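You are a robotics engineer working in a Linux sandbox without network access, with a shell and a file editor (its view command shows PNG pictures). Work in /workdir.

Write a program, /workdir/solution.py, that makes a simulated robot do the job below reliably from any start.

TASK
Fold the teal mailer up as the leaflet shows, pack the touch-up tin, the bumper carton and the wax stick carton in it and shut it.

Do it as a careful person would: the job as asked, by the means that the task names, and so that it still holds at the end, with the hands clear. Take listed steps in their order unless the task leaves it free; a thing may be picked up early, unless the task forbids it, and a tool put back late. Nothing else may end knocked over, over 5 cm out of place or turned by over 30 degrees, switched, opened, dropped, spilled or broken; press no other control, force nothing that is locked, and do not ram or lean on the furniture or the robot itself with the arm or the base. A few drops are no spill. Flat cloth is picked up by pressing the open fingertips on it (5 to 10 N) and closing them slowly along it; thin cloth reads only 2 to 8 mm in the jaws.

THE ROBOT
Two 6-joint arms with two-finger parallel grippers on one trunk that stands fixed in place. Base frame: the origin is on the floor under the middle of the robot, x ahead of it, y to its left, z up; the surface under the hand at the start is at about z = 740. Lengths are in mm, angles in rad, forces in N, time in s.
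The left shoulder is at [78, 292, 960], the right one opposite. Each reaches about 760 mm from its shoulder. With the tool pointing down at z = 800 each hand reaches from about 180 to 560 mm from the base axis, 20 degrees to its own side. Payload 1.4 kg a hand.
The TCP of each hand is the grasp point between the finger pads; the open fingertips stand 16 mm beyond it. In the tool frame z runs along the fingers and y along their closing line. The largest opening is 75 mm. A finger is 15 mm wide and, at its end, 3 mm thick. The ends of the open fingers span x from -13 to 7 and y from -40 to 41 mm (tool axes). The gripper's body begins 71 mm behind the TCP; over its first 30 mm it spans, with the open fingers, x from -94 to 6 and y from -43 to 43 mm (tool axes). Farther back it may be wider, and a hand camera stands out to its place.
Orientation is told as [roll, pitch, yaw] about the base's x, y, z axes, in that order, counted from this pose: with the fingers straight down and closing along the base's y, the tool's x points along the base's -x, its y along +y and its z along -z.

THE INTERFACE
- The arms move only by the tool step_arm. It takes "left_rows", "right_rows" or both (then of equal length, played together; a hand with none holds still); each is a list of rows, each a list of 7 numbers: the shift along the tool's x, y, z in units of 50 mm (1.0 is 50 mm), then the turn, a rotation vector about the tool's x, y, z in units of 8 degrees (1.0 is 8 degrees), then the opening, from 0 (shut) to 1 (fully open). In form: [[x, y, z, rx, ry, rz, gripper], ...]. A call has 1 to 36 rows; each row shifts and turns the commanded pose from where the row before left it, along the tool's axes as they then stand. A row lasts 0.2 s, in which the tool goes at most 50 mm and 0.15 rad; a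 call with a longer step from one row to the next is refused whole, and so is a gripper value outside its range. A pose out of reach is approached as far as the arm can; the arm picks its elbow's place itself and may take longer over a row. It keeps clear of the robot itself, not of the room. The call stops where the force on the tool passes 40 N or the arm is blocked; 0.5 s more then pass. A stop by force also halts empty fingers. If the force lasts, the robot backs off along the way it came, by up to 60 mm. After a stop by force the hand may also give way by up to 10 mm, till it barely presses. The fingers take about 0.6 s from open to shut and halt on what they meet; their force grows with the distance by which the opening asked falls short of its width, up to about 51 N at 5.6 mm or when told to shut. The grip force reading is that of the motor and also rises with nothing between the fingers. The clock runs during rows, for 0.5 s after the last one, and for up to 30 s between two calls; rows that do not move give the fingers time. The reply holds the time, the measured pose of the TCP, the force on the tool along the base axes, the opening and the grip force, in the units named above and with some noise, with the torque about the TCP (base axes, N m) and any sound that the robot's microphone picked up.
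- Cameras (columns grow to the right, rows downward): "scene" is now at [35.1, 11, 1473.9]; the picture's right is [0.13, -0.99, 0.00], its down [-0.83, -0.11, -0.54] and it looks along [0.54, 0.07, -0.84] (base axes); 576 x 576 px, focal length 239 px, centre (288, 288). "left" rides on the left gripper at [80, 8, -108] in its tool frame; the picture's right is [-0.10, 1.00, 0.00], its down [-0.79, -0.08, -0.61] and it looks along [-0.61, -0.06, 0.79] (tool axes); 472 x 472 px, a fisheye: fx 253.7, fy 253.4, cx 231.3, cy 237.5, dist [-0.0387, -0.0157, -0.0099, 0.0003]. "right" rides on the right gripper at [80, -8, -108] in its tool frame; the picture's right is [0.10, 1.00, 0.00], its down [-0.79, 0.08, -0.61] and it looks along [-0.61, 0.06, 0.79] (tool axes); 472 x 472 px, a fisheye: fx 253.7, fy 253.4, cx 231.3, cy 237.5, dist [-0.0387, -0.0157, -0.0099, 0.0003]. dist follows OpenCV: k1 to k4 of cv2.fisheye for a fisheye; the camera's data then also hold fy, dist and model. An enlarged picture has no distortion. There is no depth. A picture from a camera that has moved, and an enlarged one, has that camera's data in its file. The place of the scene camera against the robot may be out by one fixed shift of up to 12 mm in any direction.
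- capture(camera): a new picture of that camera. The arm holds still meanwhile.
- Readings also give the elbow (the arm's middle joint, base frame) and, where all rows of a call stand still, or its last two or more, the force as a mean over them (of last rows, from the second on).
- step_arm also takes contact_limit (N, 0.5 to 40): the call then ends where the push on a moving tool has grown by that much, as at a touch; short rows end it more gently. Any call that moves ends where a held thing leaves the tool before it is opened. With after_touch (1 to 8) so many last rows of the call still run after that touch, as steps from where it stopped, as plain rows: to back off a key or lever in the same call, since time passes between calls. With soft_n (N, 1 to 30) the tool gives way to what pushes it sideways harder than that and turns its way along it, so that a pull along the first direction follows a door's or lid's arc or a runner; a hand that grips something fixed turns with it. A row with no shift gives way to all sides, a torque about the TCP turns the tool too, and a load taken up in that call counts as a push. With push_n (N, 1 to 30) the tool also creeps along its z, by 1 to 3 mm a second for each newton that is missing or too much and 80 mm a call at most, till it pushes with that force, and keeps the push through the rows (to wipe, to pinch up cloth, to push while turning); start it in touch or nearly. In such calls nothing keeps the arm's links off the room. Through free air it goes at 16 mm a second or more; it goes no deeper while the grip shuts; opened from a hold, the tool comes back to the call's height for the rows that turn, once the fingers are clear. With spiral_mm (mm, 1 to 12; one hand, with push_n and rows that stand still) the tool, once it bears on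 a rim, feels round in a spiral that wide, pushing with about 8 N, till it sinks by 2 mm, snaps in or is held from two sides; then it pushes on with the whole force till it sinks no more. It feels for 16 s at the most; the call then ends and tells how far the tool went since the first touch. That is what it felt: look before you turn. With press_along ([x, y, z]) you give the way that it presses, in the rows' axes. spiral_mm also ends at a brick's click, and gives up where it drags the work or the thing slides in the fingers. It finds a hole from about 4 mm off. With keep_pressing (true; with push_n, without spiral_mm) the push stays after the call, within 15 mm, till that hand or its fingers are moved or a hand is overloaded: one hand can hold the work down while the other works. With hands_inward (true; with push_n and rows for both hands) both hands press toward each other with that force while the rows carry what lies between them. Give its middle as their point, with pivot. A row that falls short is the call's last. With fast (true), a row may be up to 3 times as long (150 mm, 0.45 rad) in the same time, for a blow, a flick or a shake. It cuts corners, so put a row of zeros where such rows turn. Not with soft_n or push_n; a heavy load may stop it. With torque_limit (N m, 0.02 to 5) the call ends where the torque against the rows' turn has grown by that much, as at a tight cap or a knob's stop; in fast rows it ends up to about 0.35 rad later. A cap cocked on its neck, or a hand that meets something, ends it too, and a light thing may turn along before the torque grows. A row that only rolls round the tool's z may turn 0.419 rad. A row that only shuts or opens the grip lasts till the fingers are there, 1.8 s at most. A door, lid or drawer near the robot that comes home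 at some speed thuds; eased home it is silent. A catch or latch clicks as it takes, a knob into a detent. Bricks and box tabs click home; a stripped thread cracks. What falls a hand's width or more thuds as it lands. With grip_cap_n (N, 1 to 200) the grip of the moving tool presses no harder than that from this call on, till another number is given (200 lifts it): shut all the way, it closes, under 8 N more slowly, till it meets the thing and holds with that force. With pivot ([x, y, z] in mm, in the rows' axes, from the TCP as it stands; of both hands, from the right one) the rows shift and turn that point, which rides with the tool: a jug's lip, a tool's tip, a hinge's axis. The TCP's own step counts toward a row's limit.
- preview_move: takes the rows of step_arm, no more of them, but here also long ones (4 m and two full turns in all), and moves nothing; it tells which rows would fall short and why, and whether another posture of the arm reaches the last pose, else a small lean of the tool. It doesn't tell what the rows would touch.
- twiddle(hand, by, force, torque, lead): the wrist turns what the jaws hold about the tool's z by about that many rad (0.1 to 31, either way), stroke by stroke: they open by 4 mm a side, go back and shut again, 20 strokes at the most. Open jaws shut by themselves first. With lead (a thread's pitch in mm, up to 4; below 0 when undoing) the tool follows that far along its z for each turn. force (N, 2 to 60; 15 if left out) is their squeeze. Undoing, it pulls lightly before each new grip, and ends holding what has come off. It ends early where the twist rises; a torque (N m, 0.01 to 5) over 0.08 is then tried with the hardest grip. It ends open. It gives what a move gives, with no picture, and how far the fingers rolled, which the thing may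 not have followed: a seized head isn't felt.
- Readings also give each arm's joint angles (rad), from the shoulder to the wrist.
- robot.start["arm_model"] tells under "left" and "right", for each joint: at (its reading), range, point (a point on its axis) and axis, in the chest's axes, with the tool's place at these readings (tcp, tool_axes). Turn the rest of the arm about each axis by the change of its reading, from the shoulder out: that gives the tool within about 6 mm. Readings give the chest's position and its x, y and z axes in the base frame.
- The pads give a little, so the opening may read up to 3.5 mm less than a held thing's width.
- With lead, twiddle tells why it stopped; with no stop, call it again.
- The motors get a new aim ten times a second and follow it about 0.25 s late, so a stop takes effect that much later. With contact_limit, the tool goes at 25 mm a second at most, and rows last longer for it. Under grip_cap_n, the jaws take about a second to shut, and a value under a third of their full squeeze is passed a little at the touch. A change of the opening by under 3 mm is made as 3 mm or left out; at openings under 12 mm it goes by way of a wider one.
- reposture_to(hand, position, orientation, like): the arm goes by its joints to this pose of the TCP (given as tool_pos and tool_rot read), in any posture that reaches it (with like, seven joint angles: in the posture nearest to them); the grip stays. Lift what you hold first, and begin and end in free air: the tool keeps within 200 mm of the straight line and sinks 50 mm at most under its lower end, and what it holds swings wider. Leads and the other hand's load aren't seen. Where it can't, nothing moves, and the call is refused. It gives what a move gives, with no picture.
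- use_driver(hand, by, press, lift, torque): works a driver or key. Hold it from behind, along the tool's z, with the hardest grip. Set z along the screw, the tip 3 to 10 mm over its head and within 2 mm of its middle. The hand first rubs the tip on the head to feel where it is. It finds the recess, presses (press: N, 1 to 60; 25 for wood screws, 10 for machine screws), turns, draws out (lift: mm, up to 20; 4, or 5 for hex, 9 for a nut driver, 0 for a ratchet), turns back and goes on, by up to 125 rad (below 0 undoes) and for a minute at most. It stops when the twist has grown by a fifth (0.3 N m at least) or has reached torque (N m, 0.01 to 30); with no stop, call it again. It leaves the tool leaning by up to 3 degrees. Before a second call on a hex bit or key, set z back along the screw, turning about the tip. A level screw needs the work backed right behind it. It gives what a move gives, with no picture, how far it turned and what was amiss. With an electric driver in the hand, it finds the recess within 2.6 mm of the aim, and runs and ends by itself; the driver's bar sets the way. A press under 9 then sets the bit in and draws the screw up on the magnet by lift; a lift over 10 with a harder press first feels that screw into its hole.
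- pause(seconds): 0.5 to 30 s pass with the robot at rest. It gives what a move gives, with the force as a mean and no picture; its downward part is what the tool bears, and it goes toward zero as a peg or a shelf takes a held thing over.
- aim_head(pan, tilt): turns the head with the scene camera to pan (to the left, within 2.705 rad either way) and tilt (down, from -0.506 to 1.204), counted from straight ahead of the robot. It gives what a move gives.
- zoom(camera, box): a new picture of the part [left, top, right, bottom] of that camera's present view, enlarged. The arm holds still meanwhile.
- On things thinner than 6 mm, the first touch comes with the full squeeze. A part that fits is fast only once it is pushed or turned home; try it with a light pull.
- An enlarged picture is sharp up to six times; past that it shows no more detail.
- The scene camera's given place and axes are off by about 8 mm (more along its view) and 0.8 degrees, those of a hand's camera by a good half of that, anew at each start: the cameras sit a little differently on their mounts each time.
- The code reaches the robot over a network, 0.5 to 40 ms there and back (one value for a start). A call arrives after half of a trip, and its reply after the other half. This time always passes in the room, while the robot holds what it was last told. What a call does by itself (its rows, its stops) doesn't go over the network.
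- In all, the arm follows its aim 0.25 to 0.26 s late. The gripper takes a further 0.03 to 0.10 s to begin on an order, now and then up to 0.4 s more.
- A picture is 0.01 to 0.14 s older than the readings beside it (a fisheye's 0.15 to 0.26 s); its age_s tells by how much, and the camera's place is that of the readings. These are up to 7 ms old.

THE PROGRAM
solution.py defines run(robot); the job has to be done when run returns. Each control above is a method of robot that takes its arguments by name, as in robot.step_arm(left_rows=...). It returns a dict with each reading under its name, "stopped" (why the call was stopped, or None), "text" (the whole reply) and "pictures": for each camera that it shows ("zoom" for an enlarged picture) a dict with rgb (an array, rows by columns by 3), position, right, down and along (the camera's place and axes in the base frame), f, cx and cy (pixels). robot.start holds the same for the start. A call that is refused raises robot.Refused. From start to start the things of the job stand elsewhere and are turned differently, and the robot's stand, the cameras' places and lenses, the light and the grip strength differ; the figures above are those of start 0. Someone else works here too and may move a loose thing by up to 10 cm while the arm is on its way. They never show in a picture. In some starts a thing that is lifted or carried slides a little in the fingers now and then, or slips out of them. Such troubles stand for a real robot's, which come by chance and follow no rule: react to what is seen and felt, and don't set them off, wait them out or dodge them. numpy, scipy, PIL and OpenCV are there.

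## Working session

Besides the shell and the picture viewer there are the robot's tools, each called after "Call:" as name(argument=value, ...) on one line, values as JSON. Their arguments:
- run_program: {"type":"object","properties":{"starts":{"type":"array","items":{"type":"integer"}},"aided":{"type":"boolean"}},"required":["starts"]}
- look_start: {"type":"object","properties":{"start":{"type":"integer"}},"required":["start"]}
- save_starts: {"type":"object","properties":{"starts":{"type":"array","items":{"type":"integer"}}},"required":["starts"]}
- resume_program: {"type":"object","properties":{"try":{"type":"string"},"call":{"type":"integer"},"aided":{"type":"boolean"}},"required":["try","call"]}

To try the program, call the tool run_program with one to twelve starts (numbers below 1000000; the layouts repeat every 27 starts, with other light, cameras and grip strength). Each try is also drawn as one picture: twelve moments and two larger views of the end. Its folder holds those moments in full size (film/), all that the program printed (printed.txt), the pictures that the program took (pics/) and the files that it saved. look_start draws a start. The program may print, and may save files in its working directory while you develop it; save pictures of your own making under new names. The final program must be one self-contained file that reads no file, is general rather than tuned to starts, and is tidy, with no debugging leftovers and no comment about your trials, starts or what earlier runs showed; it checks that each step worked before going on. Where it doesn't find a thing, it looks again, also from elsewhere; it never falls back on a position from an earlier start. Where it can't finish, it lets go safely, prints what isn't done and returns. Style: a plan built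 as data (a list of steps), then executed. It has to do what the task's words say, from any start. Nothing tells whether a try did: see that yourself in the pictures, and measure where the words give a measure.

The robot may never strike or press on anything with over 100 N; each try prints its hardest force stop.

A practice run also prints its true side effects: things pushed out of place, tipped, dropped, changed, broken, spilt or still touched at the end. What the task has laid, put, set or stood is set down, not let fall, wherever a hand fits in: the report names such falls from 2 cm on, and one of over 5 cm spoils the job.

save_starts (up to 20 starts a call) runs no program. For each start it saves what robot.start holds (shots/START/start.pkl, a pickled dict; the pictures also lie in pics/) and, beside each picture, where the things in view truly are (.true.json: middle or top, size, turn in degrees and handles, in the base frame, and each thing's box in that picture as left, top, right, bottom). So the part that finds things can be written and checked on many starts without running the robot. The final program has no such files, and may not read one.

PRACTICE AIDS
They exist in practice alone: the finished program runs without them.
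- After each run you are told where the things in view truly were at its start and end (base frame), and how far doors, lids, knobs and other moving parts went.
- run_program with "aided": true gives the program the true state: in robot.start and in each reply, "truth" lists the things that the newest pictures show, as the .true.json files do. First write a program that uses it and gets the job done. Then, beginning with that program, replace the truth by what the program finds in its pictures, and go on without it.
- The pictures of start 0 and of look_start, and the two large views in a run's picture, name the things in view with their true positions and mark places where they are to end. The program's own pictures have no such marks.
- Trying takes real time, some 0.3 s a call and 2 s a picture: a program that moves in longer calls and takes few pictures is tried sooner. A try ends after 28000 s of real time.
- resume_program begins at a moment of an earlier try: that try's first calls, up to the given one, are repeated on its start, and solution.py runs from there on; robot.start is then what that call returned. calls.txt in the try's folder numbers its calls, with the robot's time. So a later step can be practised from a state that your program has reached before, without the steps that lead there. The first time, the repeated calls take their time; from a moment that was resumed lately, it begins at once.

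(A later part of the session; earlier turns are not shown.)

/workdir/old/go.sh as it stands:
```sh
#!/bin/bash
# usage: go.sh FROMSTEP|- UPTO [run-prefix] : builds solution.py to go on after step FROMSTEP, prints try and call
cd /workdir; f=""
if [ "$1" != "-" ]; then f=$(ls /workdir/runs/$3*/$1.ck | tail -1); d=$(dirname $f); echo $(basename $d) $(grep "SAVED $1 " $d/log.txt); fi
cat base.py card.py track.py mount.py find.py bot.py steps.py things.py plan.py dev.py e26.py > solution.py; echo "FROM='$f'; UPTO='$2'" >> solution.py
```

```bash
cd /workdir && ls && wc -l src/*.py && cat go.sh stp.sh sum.sh ed.py
```

```text
balls.npy
base.py
bot.py
card.py
coll.pkl
dev.py
ed.py
find.py
geo.py
go.sh
last.sh
mont.py
mount.py
old
pics
plan.py
runs
shots
solution.py
src
start0
steps.py
stp.sh
sum.sh
tc.py
things.py
track.py
   133 src/1_geometry.py
   116 src/2_mailer.py
   335 src/3_vision.py
   400 src/4_robot.py
   457 src/5_folding.py
   403 src/6_things.py
   167 src/7_plan.py
  2011 total
#!/bin/bash
# usage: go.sh FROMSTEP|- UPTO [run-prefix] [shake list] : builds solution.py to go on after step number FROMSTEP, prints try and call; go.sh final
cd /workdir; f=""; cat src/*.py > solution.py; [ "$1" = final ] && exit
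if [ "$1" != "-" ]; then f=$(ls /workdir/runs/$3*/$1.ck | tail -1); d=$(dirname $f); echo $(basename $d) $(grep "SAVED $1 " $d/log.txt | tail -1); fi
cat dev.py >> solution.py; echo "FROM='$f'; UPTO=$2; SHAKE=[$4]" >> solution.py
#!/bin/bash
# usage: stp.sh RUNPREFIX step [step...] : the log of these steps
r=$1; shift
for d in /workdir/runs/$r*; do echo "### $(basename $d)"; for s in "$@"; do awk -v s=$s '/^==/{on=($2==s)} on' $d/log.txt | grep -v -e SAVED  | sed -E "s,(bum|tou|wax)\[[^ ]* ${KEEP:+XX},,g" | cut -c1-190; done; done
#!/bin/bash
# usage: sum.sh RUN [tail]
for d in /workdir/runs/$1*; do echo "### $(basename $d): $(grep -E '^(==|!!|TROU|FINAL|CRASH)' $d/log.txt | grep -v -e 'held thing left' -e 'heard:click' | awk '/^==/{last=$2;next}{printf "[%s] %s; ",last,substr($0,1,130)}END{print "last:",last}')"; [ "${2:-0}" != 0 ] && tail -$2 $d/log.txt | cut -c1-200; done; true
import sys
def sub(f,a,b,n=1):
    p='/workdir/src/'+[x for x in __import__('os').listdir('/workdir/src') if x.startswith(str(f))][0]; s=open(p).read()
    if s.count(a)!=n: print('!!! MISMATCH',f,s.count(a),a[:70]); return
    open(p,'w').write(s.replace(a,b))
def fn(f,name,new):
    """replace a top-level def/class (or method if name starts with 4 spaces)"""
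    import re,os
    p='/workdir/src/'+[x for x in os.listdir('/workdir/src') if x.startswith(str(f))][0]; s=open(p).read()
    ind=' '*(len(name)-len(name.lstrip())); m=re.search(r'^'+ind+r'(def|class) '+name.strip()+r'\b.*?(?=\n+'+(r' {0,4}' if ind else '')+r'[^\s)]|\n*\Z)',s,re.S|re.M)
    if not m: print('!!! NO',name); return
    open(p,'w').write(s[:m.start()]+new.strip('\n')+s[m.end():])
```

```bash
cd /workdir && cat src/5_folding.py
```

```text
# ---- Holding the mailer ----

READY = Way((230, -30, 190), aim(300, 30, 180))
ASIDE = Way((430, 210, 210), aim(270, 10, 60))  # over the desk, out of the head camera's way


class Anchor:
    """A hand that presses the mailer onto the table. Spreading its fingers props the walls up from inside."""

    def __init__(self, hand, at, R, gap, force=22, approach=90, spread=None):
        self.hand, self.at, self.R, self.gap = hand, at, R, gap
        self.force, self.approach, self.spread = force, approach, spread

    def over(self, height, back=0, **more):
        return Way(vec(*self.at, height) - back * self.R[:, 2], self.R, **more)

    def pressing(self, share=1, against=(0, 0, 0)):
        return self.over(2, force=(.4 * against[0], -.4 * against[1], -self.force * share))

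    def take(self, bot):
        bot.go(self.hand, self.over(0, self.approach, gap=self.gap), settle=2)
        bot.look(self.hand)
        bot.go(self.hand, self.over(0, 25), settle=2)
        bot.observe(self.hand, bot.view(self.hand), moved=1)
        bot.go(self.hand, self.over(3, 6, step=8), settle=0)
        if self.spread:
            bot.go(self.hand, self.over(8, gap=self.spread, step=2), settle=2, trim=1)
            bot.angles.update({wall: min(bot.angles[wall], 85) for wall in ('front', 'back')})
        bot.go(self.hand, self.over(2, step=3), *[self.pressing(t * t) for t in sweep(.2, 1, 8)])

    def release(self, bot):
        bot.go(self.hand, *[self.pressing(t * t) for t in np.linspace(.8, .2, 5)], self.over(6),
               self.over(10, gap=self.gap, step=2), self.over(0, self.approach))


def tuck_way(bot, gap, back=0, down=0, step=25, **creases):
    """The fingers round the tuck flap."""
    X = fold({**bot.angles, **creases})['tuck']
    y, z = X[:3, 2], -X[:3, :3] @ (*cos_sin(50), 0)
    return Way(apply(X, (50, 247, 0)) - back * z, np.c_[np.cross(y, z), y, z], gap, (0, 0, -down),
               creases=creases, step=step)


class LidHold:
    """A hand that takes the upright tuck flap between its fingers and bears down on it."""

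    def __init__(self, hand):
        self.hand = hand

    def take(self, bot):
        bot.go(self.hand, Way((150, -70, 170), aim(325, 28, 150), 50), settle=2)
        bot.look(self.hand, {'lid': 3, 'tuck': 3}, moved=3)
        bot.go(self.hand, tuck_way(bot, 50, 120), tuck_way(bot, 50), tuck_way(bot, 14), trim=1)
        bot.go(self.hand, tuck_way(bot, 0), settle=4)
        if bot.arms[self.hand].gap < .5:
            raise Trouble('the tuck flap is not between the fingers')
        bot.go(self.hand, tuck_way(bot, 0, down=3), tuck_way(bot, 0, down=6))

    def release(self, bot):
        bot.go(self.hand, tuck_way(bot, 0), tuck_way(bot, 20), tuck_way(bot, 40), tuck_way(bot, 40, 110))


def braced(bot, hand, *ways, **how):
    """Moves a hand while the one that holds the mailer down pushes back against it."""
    bot.move({hand: ways, bot.hold.hand: [bot.hold.pressing(against=way.force) for way in ways]}, **how)


def firmly(bot, hand, ways, extra=(0, 0, 0)):
    """Goes through waypoints one by one, leaning harder on whatever holds the hand back; gives that extra force."""
    for way in ways:
        way.force = way.force + extra
        braced(bot, hand, way, settle=0)
        extra = np.clip(extra - .15 * bot.miss(hand), -5, 5)
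    return extra


# ---- Raising the walls ----

EDGES = {'wing': (152.5, 186, 0), 'inner': (247.5, -5, 0)}


def edge_height(bot, hand, panel):
    return apply(bot.shape(hand, panel), EDGES[panel])[2] - HALF_CARD


def lift_edge(bot, hand, panel, goal, top, tilt=0):
    """Bends a flat wing or inner wall up to the angle `top`, and further, until its edge rests `goal` over the table.

    The inner face of an open finger bears on the edge and keeps pushing along the panel while it swings up.
    """
    edge, loose = vec(*EDGES[panel]), {panel: 12}
    radius = edge[0] - (92.4 if panel == 'wing' else 177.2)
    bending = 1.05 * np.ptp(CORNERS[f'right {panel}'][:, 1]) / radius  # the force at which the crease gives
    moved = 2

    def way(angle, beyond=0, above=0, push=0, bend=0, down=0, deep=0, **more):
        c, s = cos_sin(angle)
        along, across = vec(c, 0, s), vec(-s, 0, c)
        at = edge + (-radius, 0, above - 1 + min(angle / 5, 2)) + (radius + beyond) * along
        R = aim(270, 8 + deep, 180) @ turn('y', -np.interp(angle, (10, 40), (0, tilt)))
        gap = np.interp(angle, (20, 60), (OPEN, 55))
        return Way(at, R, gap, bend * across - push * along - (0, 0, down), (3, -gap / 2, 16 - deep), **more)

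    bot.go(hand, way(0, 9, 90))
    for _ in range(6):
        bot.go(hand, way(0, 12, 19 + edge_height(bot, hand, panel)), settle=2)
        bot.look(hand, loose if panel == 'wing' else {**loose, 'outer': 3, 'top': 3}, moved)
        height, moved = edge_height(bot, hand, panel), 2
        if height > goal:
            bot.go(hand, way(0, 20, 100))
            return
        now = max(math.asin(height / radius) / DEG, 0)
        down, deep = (4, 0) if now < 3 else (0, min(height, 9))
        push = 8 if deep < 5 else 5
        bot.go(hand, way(now, 7, 8, deep=deep, step=7), way(now, 7, down=down / 2, deep=deep, step=3),
               way(now, 7, down=down, deep=deep), trim=0 if down else 2)
        braced(bot, hand, *[way(now, 7 - 7 * t, 0, (push + .75 * down) * t, 0, down, deep) for t in sweep(0, 1, 8)])
        braced(bot, hand, way(now, 0, 0, push + down / 2, 0, down / 2, deep), way(now, 0, 0, push, 0, down / 4, deep),
               settle=0)
        for low, high in itertools.pairwise(np.linspace(now, top, math.ceil((top - now) / 24) + 1)):
            braced(bot, hand, *[way(a, 0, 0, push, bending * min((a - now) / 15, 1), 0, deep, step=4, creases={panel: a})
                                for a in sweep(low, high, 4)], settle=0)
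            if bot.miss(hand)[::2] @ cos_sin(high) < -18:  # the finger has slipped over the edge
                moved = 5
                break
        else:
            bot.wait(2)
            top += 4
        braced(bot, hand, way(high, 0, 0, 4, bending, deep=deep), way(high, deep=deep),
               way(high, 10 + deep, deep=deep, step=8),
               way(high / 2, 14 + deep, deep=deep, creases={panel: max(now, (high - 12) / 2)}))
    raise Trouble('the edge would not come up')


def wing_way(back, out=24, below=0, gap=0, force=0, base=0, wing=33, **more):
    """The fingers round the lid's raised wing; `base` is how far the base stands up from the front crease."""
    give, crease = min(back / 3, 5), vec(0, -56.4, HALF_CARD)
    X = pose(turn('x', base), crease) @ pose(p=-crease)
    X = X @ fold({'back': back - give, 'lid': give, 'right wing': wing})['right wing']
    y, z = X[:3, 2], -X[:3, :3] @ (*cos_sin(np.interp(back + base, (0, 30, 100), (-15, 5, 45))), 0)
    return Way(apply(X, (92.4 + out, 186, -HALF_CARD - below)), np.c_[np.cross(y, z), y, z], gap, y * force,
               (3, -max(gap, 3) / 2, 16), **more)


def take_wing(bot, hand):
    """Slips a finger under the raised wing and pinches it lightly."""
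    back = bot.angles['back']
    bot.go(hand, wing_way(back, 110, 0, 40, wing=45), wing_way(back, 85, 14, 40), settle=2)
    bot.look(hand, {'wing': 8, 'back': 6} if back > 5 else {'wing': 8})
    back = bot.angles['back'] + bot.angles['lid']
    room, droop = min(back / 3, 10), 60 * math.sin(max(33 - bot.angle(hand, 'wing'), 0) * DEG)
    bot.go(hand, wing_way(back, 66, 7 + room + droop, 40, step=8), wing_way(back, 40, 6 + room, 40, step=6),
           *[wing_way(back, 24, 3 + room * t, gap, step=4) for t, gap in ((1, 40), (.6, 26), (.1, 12))])
    bot.go(hand, wing_way(back), settle=6, grip_cap_n=12)
    if bot.arms[hand].gap < 1:
        raise Trouble('the wing is not between the fingers')


def leave_wing(bot, hand, back, base=0):
    bot.go(hand, wing_way(back, 24, 6, 20, base=base), wing_way(back, 24, 12, 36, base=base), settle=2, grip_cap_n=200)
    bot.go(hand, wing_way(back, 100, 14, 40, base=base, creases={'wing': 32}), settle=2)


def raise_back(bot, hand, top=104):
    """Swings the lid and the back wall up by a wing of the lid."""
    take_wing(bot, hand)
    bot.go(hand, *[wing_way(a, force=2, step=10, creases={'back': a, 'wing': 33})
                   for a in sweep(bot.angles['back'], top, 15)])
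    bot.wait(3)
    bot.go(hand, *[wing_way(a, creases={'back': a}) for a in sweep(top, .47 * top, 5)])
    leave_wing(bot, hand, .47 * top)
    bot.look(hand, {'back': 10, 'lid': 6, 'wing': 8})


def raise_front(bot, hand, top=60):
    """Swings the rest of the blank up round the front wall, which is held flat; laid down again, that stands up."""
    take_wing(bot, hand)
    back, rest = bot.angles['back'], .4 * top
    for low, high in ((0, 25), (25, top)):
        bot.go(hand, *[wing_way(back - min(a / 3, 6), force=1.5, base=a, step=10) for a in sweep(low, high, 6)])
    bot.wait(4)
    bot.go(hand, *[wing_way(back + 4, base=a) for a in sweep(top, rest, 3)])
    leave_wing(bot, hand, back + 4, rest)
    bot.hold.release(bot)
    bot.hold, bot.angles['front'] = None, rest
    bot.look(OTHER[hand], {'front': 10, 'back': 6}, moved=6)


def back_way(angle, clear=0, u=78, **more):
    """A shut finger behind the lid, when the back wall has this angle."""
    radius, (c, s), off = np.interp(angle, (0, 40, 120, 150), (128, 120, 120, 105)), cos_sin(angle), clear + 5
    yaw = np.interp(angle, (0, 15, 50, 90, 150), (-22, -18, -5, 5, 0))
    return Way((u, 56.5 + radius * c + off * s, max(5, radius * s - off * c)), turn('z', yaw) @ aim(270, 56, 180), 0, **more)


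def press_wall(bot, hand, wall, u, R):
    """Presses a wall that lies folded over the base down hard, so that its crease sets at a right angle."""
    sign = 1 if wall == 'back' else -1

    def way(angle, force):
        c, s = cos_sin(angle)
        return Way((u, sign * (56.4 + 57 * c + 4.5 * s), 57 * s - 4.5 * c), R, 0, (0, -sign * min(.6 * force, 4), -force))

    def reached():
        _, v, z = bot.where(hand)
        return math.atan2(z - HALF_CARD - 3, sign * v - 56.4) / DEG

    bot.go(hand, *map(way, np.linspace(141, 150, 12), np.linspace(3, 23, 12)), settle=10)
    for force in (25.5, 26.5, 28, 30):
        bot.go(hand, way(152, force), settle=12)
        if reached() > 165:
            break
    bot.wait(3)
    bot.angles.update({f'{h} {wall} ear': np.interp(reached(), (145, 154, 166), (0, -15, -41)) for h in HANDS})
    bot.go(hand, *[way(152, force * t) for t in (.8, .6, .4, .2)], way(145, 0))


def crease_back(bot, hand):
    """A shut finger bends the back wall over by the lid, then slides down onto the wall and presses it."""
    def way(angle, radius, u, R, force=0):
        c, s = cos_sin(angle)
        return Way((u, 56.5 + radius * c + 5 * s, radius * s - 5 * c), R, 0, (0, -s * force, c * force),
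                   creases={'back': angle}, step=12)

    over = ((114, 115, 78, aim(295, 45, 195)), (131, 100, 62, aim(305, 30, 215)),
            (139, 80, 48, aim(310, 18, 208)), (142, 60, 40, aim(310, 14, 205)))
    bot.go(hand, back_way(bot.angles['back'], 15, 200), back_way(bot.angles['back'], 15, 170), settle=2)
    bot.look(hand, {'back': 8})
    now = bot.angles['back']
    bot.go(hand, back_way(now, 15))
    bot.go(hand, *[back_way(a, creases={'back': a}) for a in sweep(now, 100, 5)])
    for angle, radius, u, R in over:
        bot.go(hand, way(angle, radius, u, R, 2 * (radius > 90)), settle=0)
    press_wall(bot, hand, 'back', u, R)
    bot.go(hand, *[way(angle - 5, *rest) for angle, *rest in over[::-1]], back_way(100, creases={'back': 96}),
           back_way(84), back_way(84, 0, 180), settle=2)
    bot.look(hand, {'back': 10, 'lid': 6, 'left back ear': 12, 'right back ear': 12})


def push_wing(bot, hand, out, goal):
    """Pushes on a wing of the lid from in front, `out` from its crease, until the creases have the angles `goal`."""
    def way(share, clear=0, aside=0, **more):
        creases = {name: now[name] + (angle - now[name]) * share for name, angle in goal.items()}
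        at = apply(bot.shape(hand, 'wing', **creases), (92.4 + out, 186, HALF_CARD + 4 + clear))
        return Way(at + (aside, 0, 0), aim(350, 48, 112), 0, creases=creases, **more)

    now = {name: bot.angle(hand, name) for name in goal}
    bot.go(hand, way(0, 25, 70), way(0, 22), settle=2)
    bot.look(hand, {'back': 4, 'lid': 3, 'wing': 6})
    now = {name: bot.angle(hand, name) for name in goal}
    bot.go(hand, way(0, 4), *[way(t, step=8) for t in sweep(0, 1, 4)], settle=5)
    bot.go(hand, way(.5, step=10), way(0, 15), settle=2)
    bot.angles.update(sided(hand, way(.7).creases))
    bot.look(hand, {'back': 8, 'lid': 5, 'wing': 12})


def crease_front(bot, hand, u=-20):
    """A shut finger takes the raised front wall by its edge, bends it over and presses it down."""
    def way(angle, clear=0, force=0, **more):
        (c, s), (cos, sin), off = cos_sin(angle), cos_sin(max(angle, 90)), clear + 4.5
        R = aim(350, np.interp(angle, (60, 140), (7, 22)), np.interp(angle, (60, 140), (90, 125)))
        at = u, -56.4 - 69 * c + 12 * cos - off * sin, max(69 * s - 12 * sin - off * cos, 4)
        return Way(at, R, 0, (0, force * s, force * c), **more)

    first = way(bot.angles['front'], 8)
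    bot.go(hand, first.moved((0, 0, 90)), first.moved((0, 0, 30)), settle=2)
    bot.look(hand, {'front': 8})
    now = bot.angles['front']
    bot.go(hand, way(now, 8, step=8), way(now))
    for low, high in ((now, 90), (90, 140)):
        if low < high:
            braced(bot, hand, *[way(a, force=3, step=10, creases={'front': a}) for a in sweep(low, high, 7)])
    press_wall(bot, hand, 'front', u, way(140).R)
    braced(bot, hand, *[way(a, creases={'front': max(a, 96)}) for a in sweep(145, 82, 5)])
    bot.go(hand, way(82, 5).moved((0, 0, 60)), settle=2)
    bot.look(hand, {'front': 8, 'left front ear': 12, 'right front ear': 12})


def straighten(bot, hand, wall, top):
    """Pushes the front or the back wall upright from outside."""
    def way(angle, clear=0, away=0, force=0, **more):
        if wall == 'back':
            return back_way(angle, clear, 78 + .9 * away, force=(0, -force, 0), **more)
        R, at = aim(270, 56, 180), apply(fold({wall: angle})[wall], (90, -105, -HALF_CARD - clear - 10))
        return Way(at - away * R[:, 2], R, 0, (0, force, 0), **more)

    near = 100 if wall == 'back' else 60
    bot.go(hand, way(bot.angles[wall], 14, 150), way(bot.angles[wall], 14, near), settle=2)
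    bot.look(hand, {wall: 6})
    now = bot.angles[wall]
    bot.go(hand, way(now, 14), way(now))
    firmly(bot, hand, [way(a, force=1.5, creases={wall: a}) for a in (*sweep(now, top, 3), top)])
    bot.wait(2)
    bot.go(hand, way(top), way(80, 10, step=6), way(80, 10, near), settle=2)
    bot.look(hand, {wall: 6})
    bot.go(hand, way(80, 10, 150))


# ---- Ears, wings and side walls ----

Flap = namedtuple('Flap', 'crease v radii aims clear top force pushes_from loose')
LOW_AIMS = ((275, 58, 178), (270, 58, 172), (270, 58, 165), (275, 58, 170))
HIGH_AIMS = ((280, 58, 180), (272, 58, 148), (270, 56, 110), (270, 54, 100))
FLAPS = {'front ear': Flap(100, -78.4, (44, 33, 42), LOW_AIMS, 12, 155, 1.2, 100, {'front': 4}),
         'back ear': Flap(100, 85.4, (44, 33, 42), HIGH_AIMS, 12, 155, 1.2, 100, {'back': 4}),
         'wing': Flap(92.4, 186, (46, 38, 46), HIGH_AIMS, 14, 160, 2, 15, {'lid': 3})}


def fold_flap(bot, hand, name):
    """A shut finger sweeps an ear or a wing round its crease, far enough that it springs back to a right angle."""
    flap = FLAPS[name]

    def way(angle, clear=0, back=0, force=0, **more):
        X = bot.shape(hand, name, **{name: angle})
        R = aim(*[np.interp(angle, (0, 45, 90, 150), values) for values in zip(*flap.aims)])
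        off = HALF_CARD + 4 + clear + np.interp(angle, (-45, 0), (8, 0))
        at = apply(X, (flap.crease + np.interp(angle, (0, 90, 140), flap.radii), flap.v, -off))
        return Way(at - back * R[:, 2], R, 0, X[:3, 2] * force, **more)

    now = bot.angle(hand, name)
    bot.go(hand, way(now, flap.clear, 130), way(now, flap.clear, 55), settle=2)
    bot.look(hand, {name: 6, **flap.loose})
    now, rest = bot.angle(hand, name), .575 * flap.top
    bot.go(hand, way(now, 12, step=12))
    stops = [now] + [a for a in (min(now + 50, 50), 95) if a > now + 5] + [flap.top]
    for low, high in itertools.pairwise(stops):
        bot.go(hand, *[way(a, force=flap.force * (a > flap.pushes_from), step=8, creases={name: a})
                       for a in sweep(low, high, 5)])
    bot.wait(3)
    bot.go(hand, *[way(a, step=10, creases={name: max(a, rest)}) for a in sweep(flap.top, rest - 10, 5)],
           way(rest - 10, 6, 40), way(rest - 10, 6, 70), settle=2)
    bot.look(hand, {name: 10, **flap.loose})


def turn_side(bot, hand, v):
    """Raises a side wall; one finger then holds it up while the other turns the inner wall over the ears."""
    def creases(outer, bend):
        top = np.interp(bend, (40, 55, 125, 140), (8, 15, 80, 88))
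        return {'outer': outer, 'top': top, 'inner': bend - top}

    def point(outer, bend, along, off=0):
        return apply(bot.shape(hand, 'inner', **creases(outer, bend)), (179.2 + along, v, -HALF_CARD - off))

    def way(at, lean=57, gap=0, inward=0, down=0, **more):
        return Way(at, turn('y', lean) @ aim(270, 30, 90), gap, (-inward, 0, -down), (2, gap / 2, 16), **more)

    def rising(outer, along, gap, bend=40):
        inward, up = 2.5 * cos_sin(65 - outer)
        return way(point(outer, bend, along, 1), 57, gap, inward, -up, step=8, creases=creases(outer, bend))

    def turning(bend, along):
        at = point(90, bend, along)
        span = at - (104.8, v, min(np.interp(bend, (55, 125), (60, 54)), at[2]))  # from the finger on the outer wall
        inward, down = (np.interp(bend, (55, 90, 125, 150, 180), x) for x in ((6.5, 4.5, 2.5, 1, 0), (4, 7, 6.5, 4, 2)))
        return way(at, math.atan2(span[2], -span[0]) / DEG, norm(span) + np.interp(bend, (115, 137), (4, 0)),
                   inward, down, step=8, creases=creases(90, bend))

    def embracing(outer):
        at = apply(bot.shape(hand, 'outer', outer=outer), (157, v, -HALF_CARD))
        return way(at + turn('y', 57) @ (-OPEN, 0, 0), 57, OPEN, 2, step=8, creases={'outer': outer})

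    outer, bend = bot.angle(hand, 'outer'), bot.angle(hand, 'top') + bot.angle(hand, 'inner')
    rises = [rising(*x) for x in ((8, 11, 0), (20, 10, 0), (35, 10, 0), (50, 10, 0), (63, 10, 6), (74, 10, 16),
                                  (83, 10, 26, 48)) if x[0] > min(outer, 60) - 10]
    turns = [turning(*x) for x in ((55, 11), (70, 11), (81, 12), (92, 13), (103, 14), (114, 15), (125, 17), (135, 22),
                                   (139, 33), (140, 45), (141, 48), (153, 48), (163, 48)) if x[0] > min(bend, 125) - 10]
    if outer < 15:  # under the raised edge
        u, _, z = apply(bot.shape(hand, 'inner'), EDGES['inner'])
        bot.go(hand, way((290, v, 90)), way((275, v, 30), step=15), settle=2)
        bot.go(hand, way((max(u, 230) + 14, v, 7), step=5), way((max(u - z, 200), v, 6), step=6),
               way(point(0, 50, 30, 1), step=5), way(point(0, 50, 11, 1), step=5))
    else:  # up to a wall that has sprung half open
        if bend > 80:
            rises = [embracing(angle) for angle in np.linspace(outer - 8, 88, 5)]
        bot.go(hand, rises[0].moved((70, 0, 70)), rises[0].moved((45, 0, 0)), rises[0].moved((0, 0, 0), 6))
    firmly(bot, hand, turns, firmly(bot, hand, rises))


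def roll_side(bot, hand, v=-8):
    """Rolls a side wall over the ears, pinches its two layers and wipes down them until both tabs have clicked."""
    def way(z, gap, down=0, u=100, **more):
        return Way((u, v, z), aim(270, 30, 90), gap, (0, 0, -down), **more)

    if bot.angle(hand, 'outer') > 80 and bot.angle(hand, 'top') + bot.angle(hand, 'inner') > 150:
        bot.go(hand, way(110, 50).moved((0, -40, 0)), way(75, 50, u=92), way(28, 50, u=92, step=8))
    else:
        bot.clicks = 0
        turn_side(bot, hand, v)
    bot.go(hand, way(28, 20, u=98, step=3), way(30, 0), settle=8, grip_cap_n=28)
    for grip in (8, 11, 14):
        bot.go(hand, way(30, 14, step=3), settle=3, grip_cap_n=200)
        bot.go(hand, way(30, 0), settle=8, grip_cap_n=grip)
        for z, down in ((26, 5), (22, 10), (19, 14), (18, 17)):
            bot.go(hand, way(z, 0, down, step=2), settle=4)
            if bot.clicks > 1 or bot.where(hand)[2] < 17:
                break
        z = bot.where(hand)[2]
        bot.go(hand, *[way(z, 0, down * t) for t in (.75, .5, .25, 0)], settle=2)
        bot.go(hand, way(z, 16), settle=3)
        if bot.clicks > 1:
            bot.latched.add(hand)
            bot.angles.update(sided(hand, {'top': 81, 'inner': 99, 'front ear': 90, 'back ear': 90, 'front': 90, 'back': 88}))
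            break
    bot.go(hand, way(28, 24, u=99), settle=2, grip_cap_n=200)
    bot.go(hand, way(100, 24, u=99).moved((0, -40, 0)), settle=2)


# ---- Shutting the lid ----

def bend_tuck(bot, hand):
    """The hand that holds the tuck flap turns it round its crease."""
    for lid, tuck in ((3, 25), (4, 55), (4, 75)):
        bot.go(hand, tuck_way(bot, 0, down=6, step=8, lid=lid, tuck=tuck))


def shut_lid(bot, hand):
    """Takes the bent tuck flap over from the other hand, steers it in behind the front wall and presses the lid home.

    The fingers straddle the corner between lid and flap, so that their opening sets the angle of the two.
    """
    def straddling(lid, tuck, along, tilt, clear=0, force=0, step=6):
        X, R = fold({**bot.angles, 'lid': lid, 'tuck': tuck}), turn('x', tilt) @ aim(0, 28, 180)
        on_tuck, sign = apply(X['tuck'], (0, 235 + along, -HALF_CARD - clear)), np.sign(R[1, 1])
        on_lid, normal = apply(X['lid'], (0, 235, -HALF_CARD - clear)), X['lid'][:3, 2]
        gap = min((on_lid - on_tuck) @ normal / (sign * R[:, 1] @ normal), OPEN)
        return Way(on_tuck, R, gap, R[:, 2] * force, (2, -sign * gap / 2, 16), {'lid': lid, 'tuck': tuck}, step)

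    def pressing(lid, tilt, gap, force, clear=0):
        X, R = bot.shape(hand, 'lid', lid=lid), turn('x', tilt) @ aim(0, 28, 180)
        return Way(apply(X, (0, 200, -HALF_CARD - clear)), R, gap, X[:3, 2] * force,
                   (2, np.sign(R[1, 1]) * gap / 2, 16), {'lid': lid}, 5)

    other = OTHER[hand]
    bot.go(hand, Way((170, 0, 240), aim(330, 28, 180), 45),
           straddling(bot.angles['lid'], bot.angles['tuck'], 44, 0, 45, step=25), settle=2)
    bot.look(hand, {'lid': 4, 'tuck': 4})
    lid, tuck = bot.angles['lid'], bot.angles['tuck']
    bot.go(hand, straddling(lid, tuck, 44, 0, 6), straddling(lid, tuck + 2, 44, 0, 0, 3), settle=2)
    bot.go(other, tuck_way(bot, 0), tuck_way(bot, 16), settle=3)
    out = tuck_way(bot, 16, 42, step=10)
    bot.go(other, out, out.moved((75, 0, 10), 15), out.moved((130, 0, 30)), READY)
    bot.hold = None
    for lid, *rest in ((12, 84, 44, 0), (18, 94, 43, 0), (24, 104, 42, 0), (32, 114, 40, 2), (45, 122, 38, 10),
                       (57, 122, 35, 20), (63, 120, 32, 26), (68, 112, 31, 30)):
        bot.go(hand, straddling(lid, *rest, force=3 if lid < 50 else 5.5), settle=3, grip_cap_n=12)
    bot.go(hand, pressing(66, 25, 50, 5), pressing(68, 15, 70, 5), settle=2)
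    for lid, force in ((76, 6), (84, 6), (90, 6), (92, 7)):
        bot.go(hand, pressing(lid, 5, 70, force), settle=3)
    bot.wait(3)
    bot.go(hand, *[pressing(90, 5, 70, *x) for x in ((4, 0), (0, 0), (0, 10), (0, 60))], settle=3)
    bot.angles['tuck'] = 88
    bot.go(hand, READY)
    bot.wait(8)
    bot.go(hand, Way((170, -60, 110), aim(340, 45, 170)), settle=2)
    bot.look(hand, {'lid': 12, 'tuck': 4}, moved=5)
```

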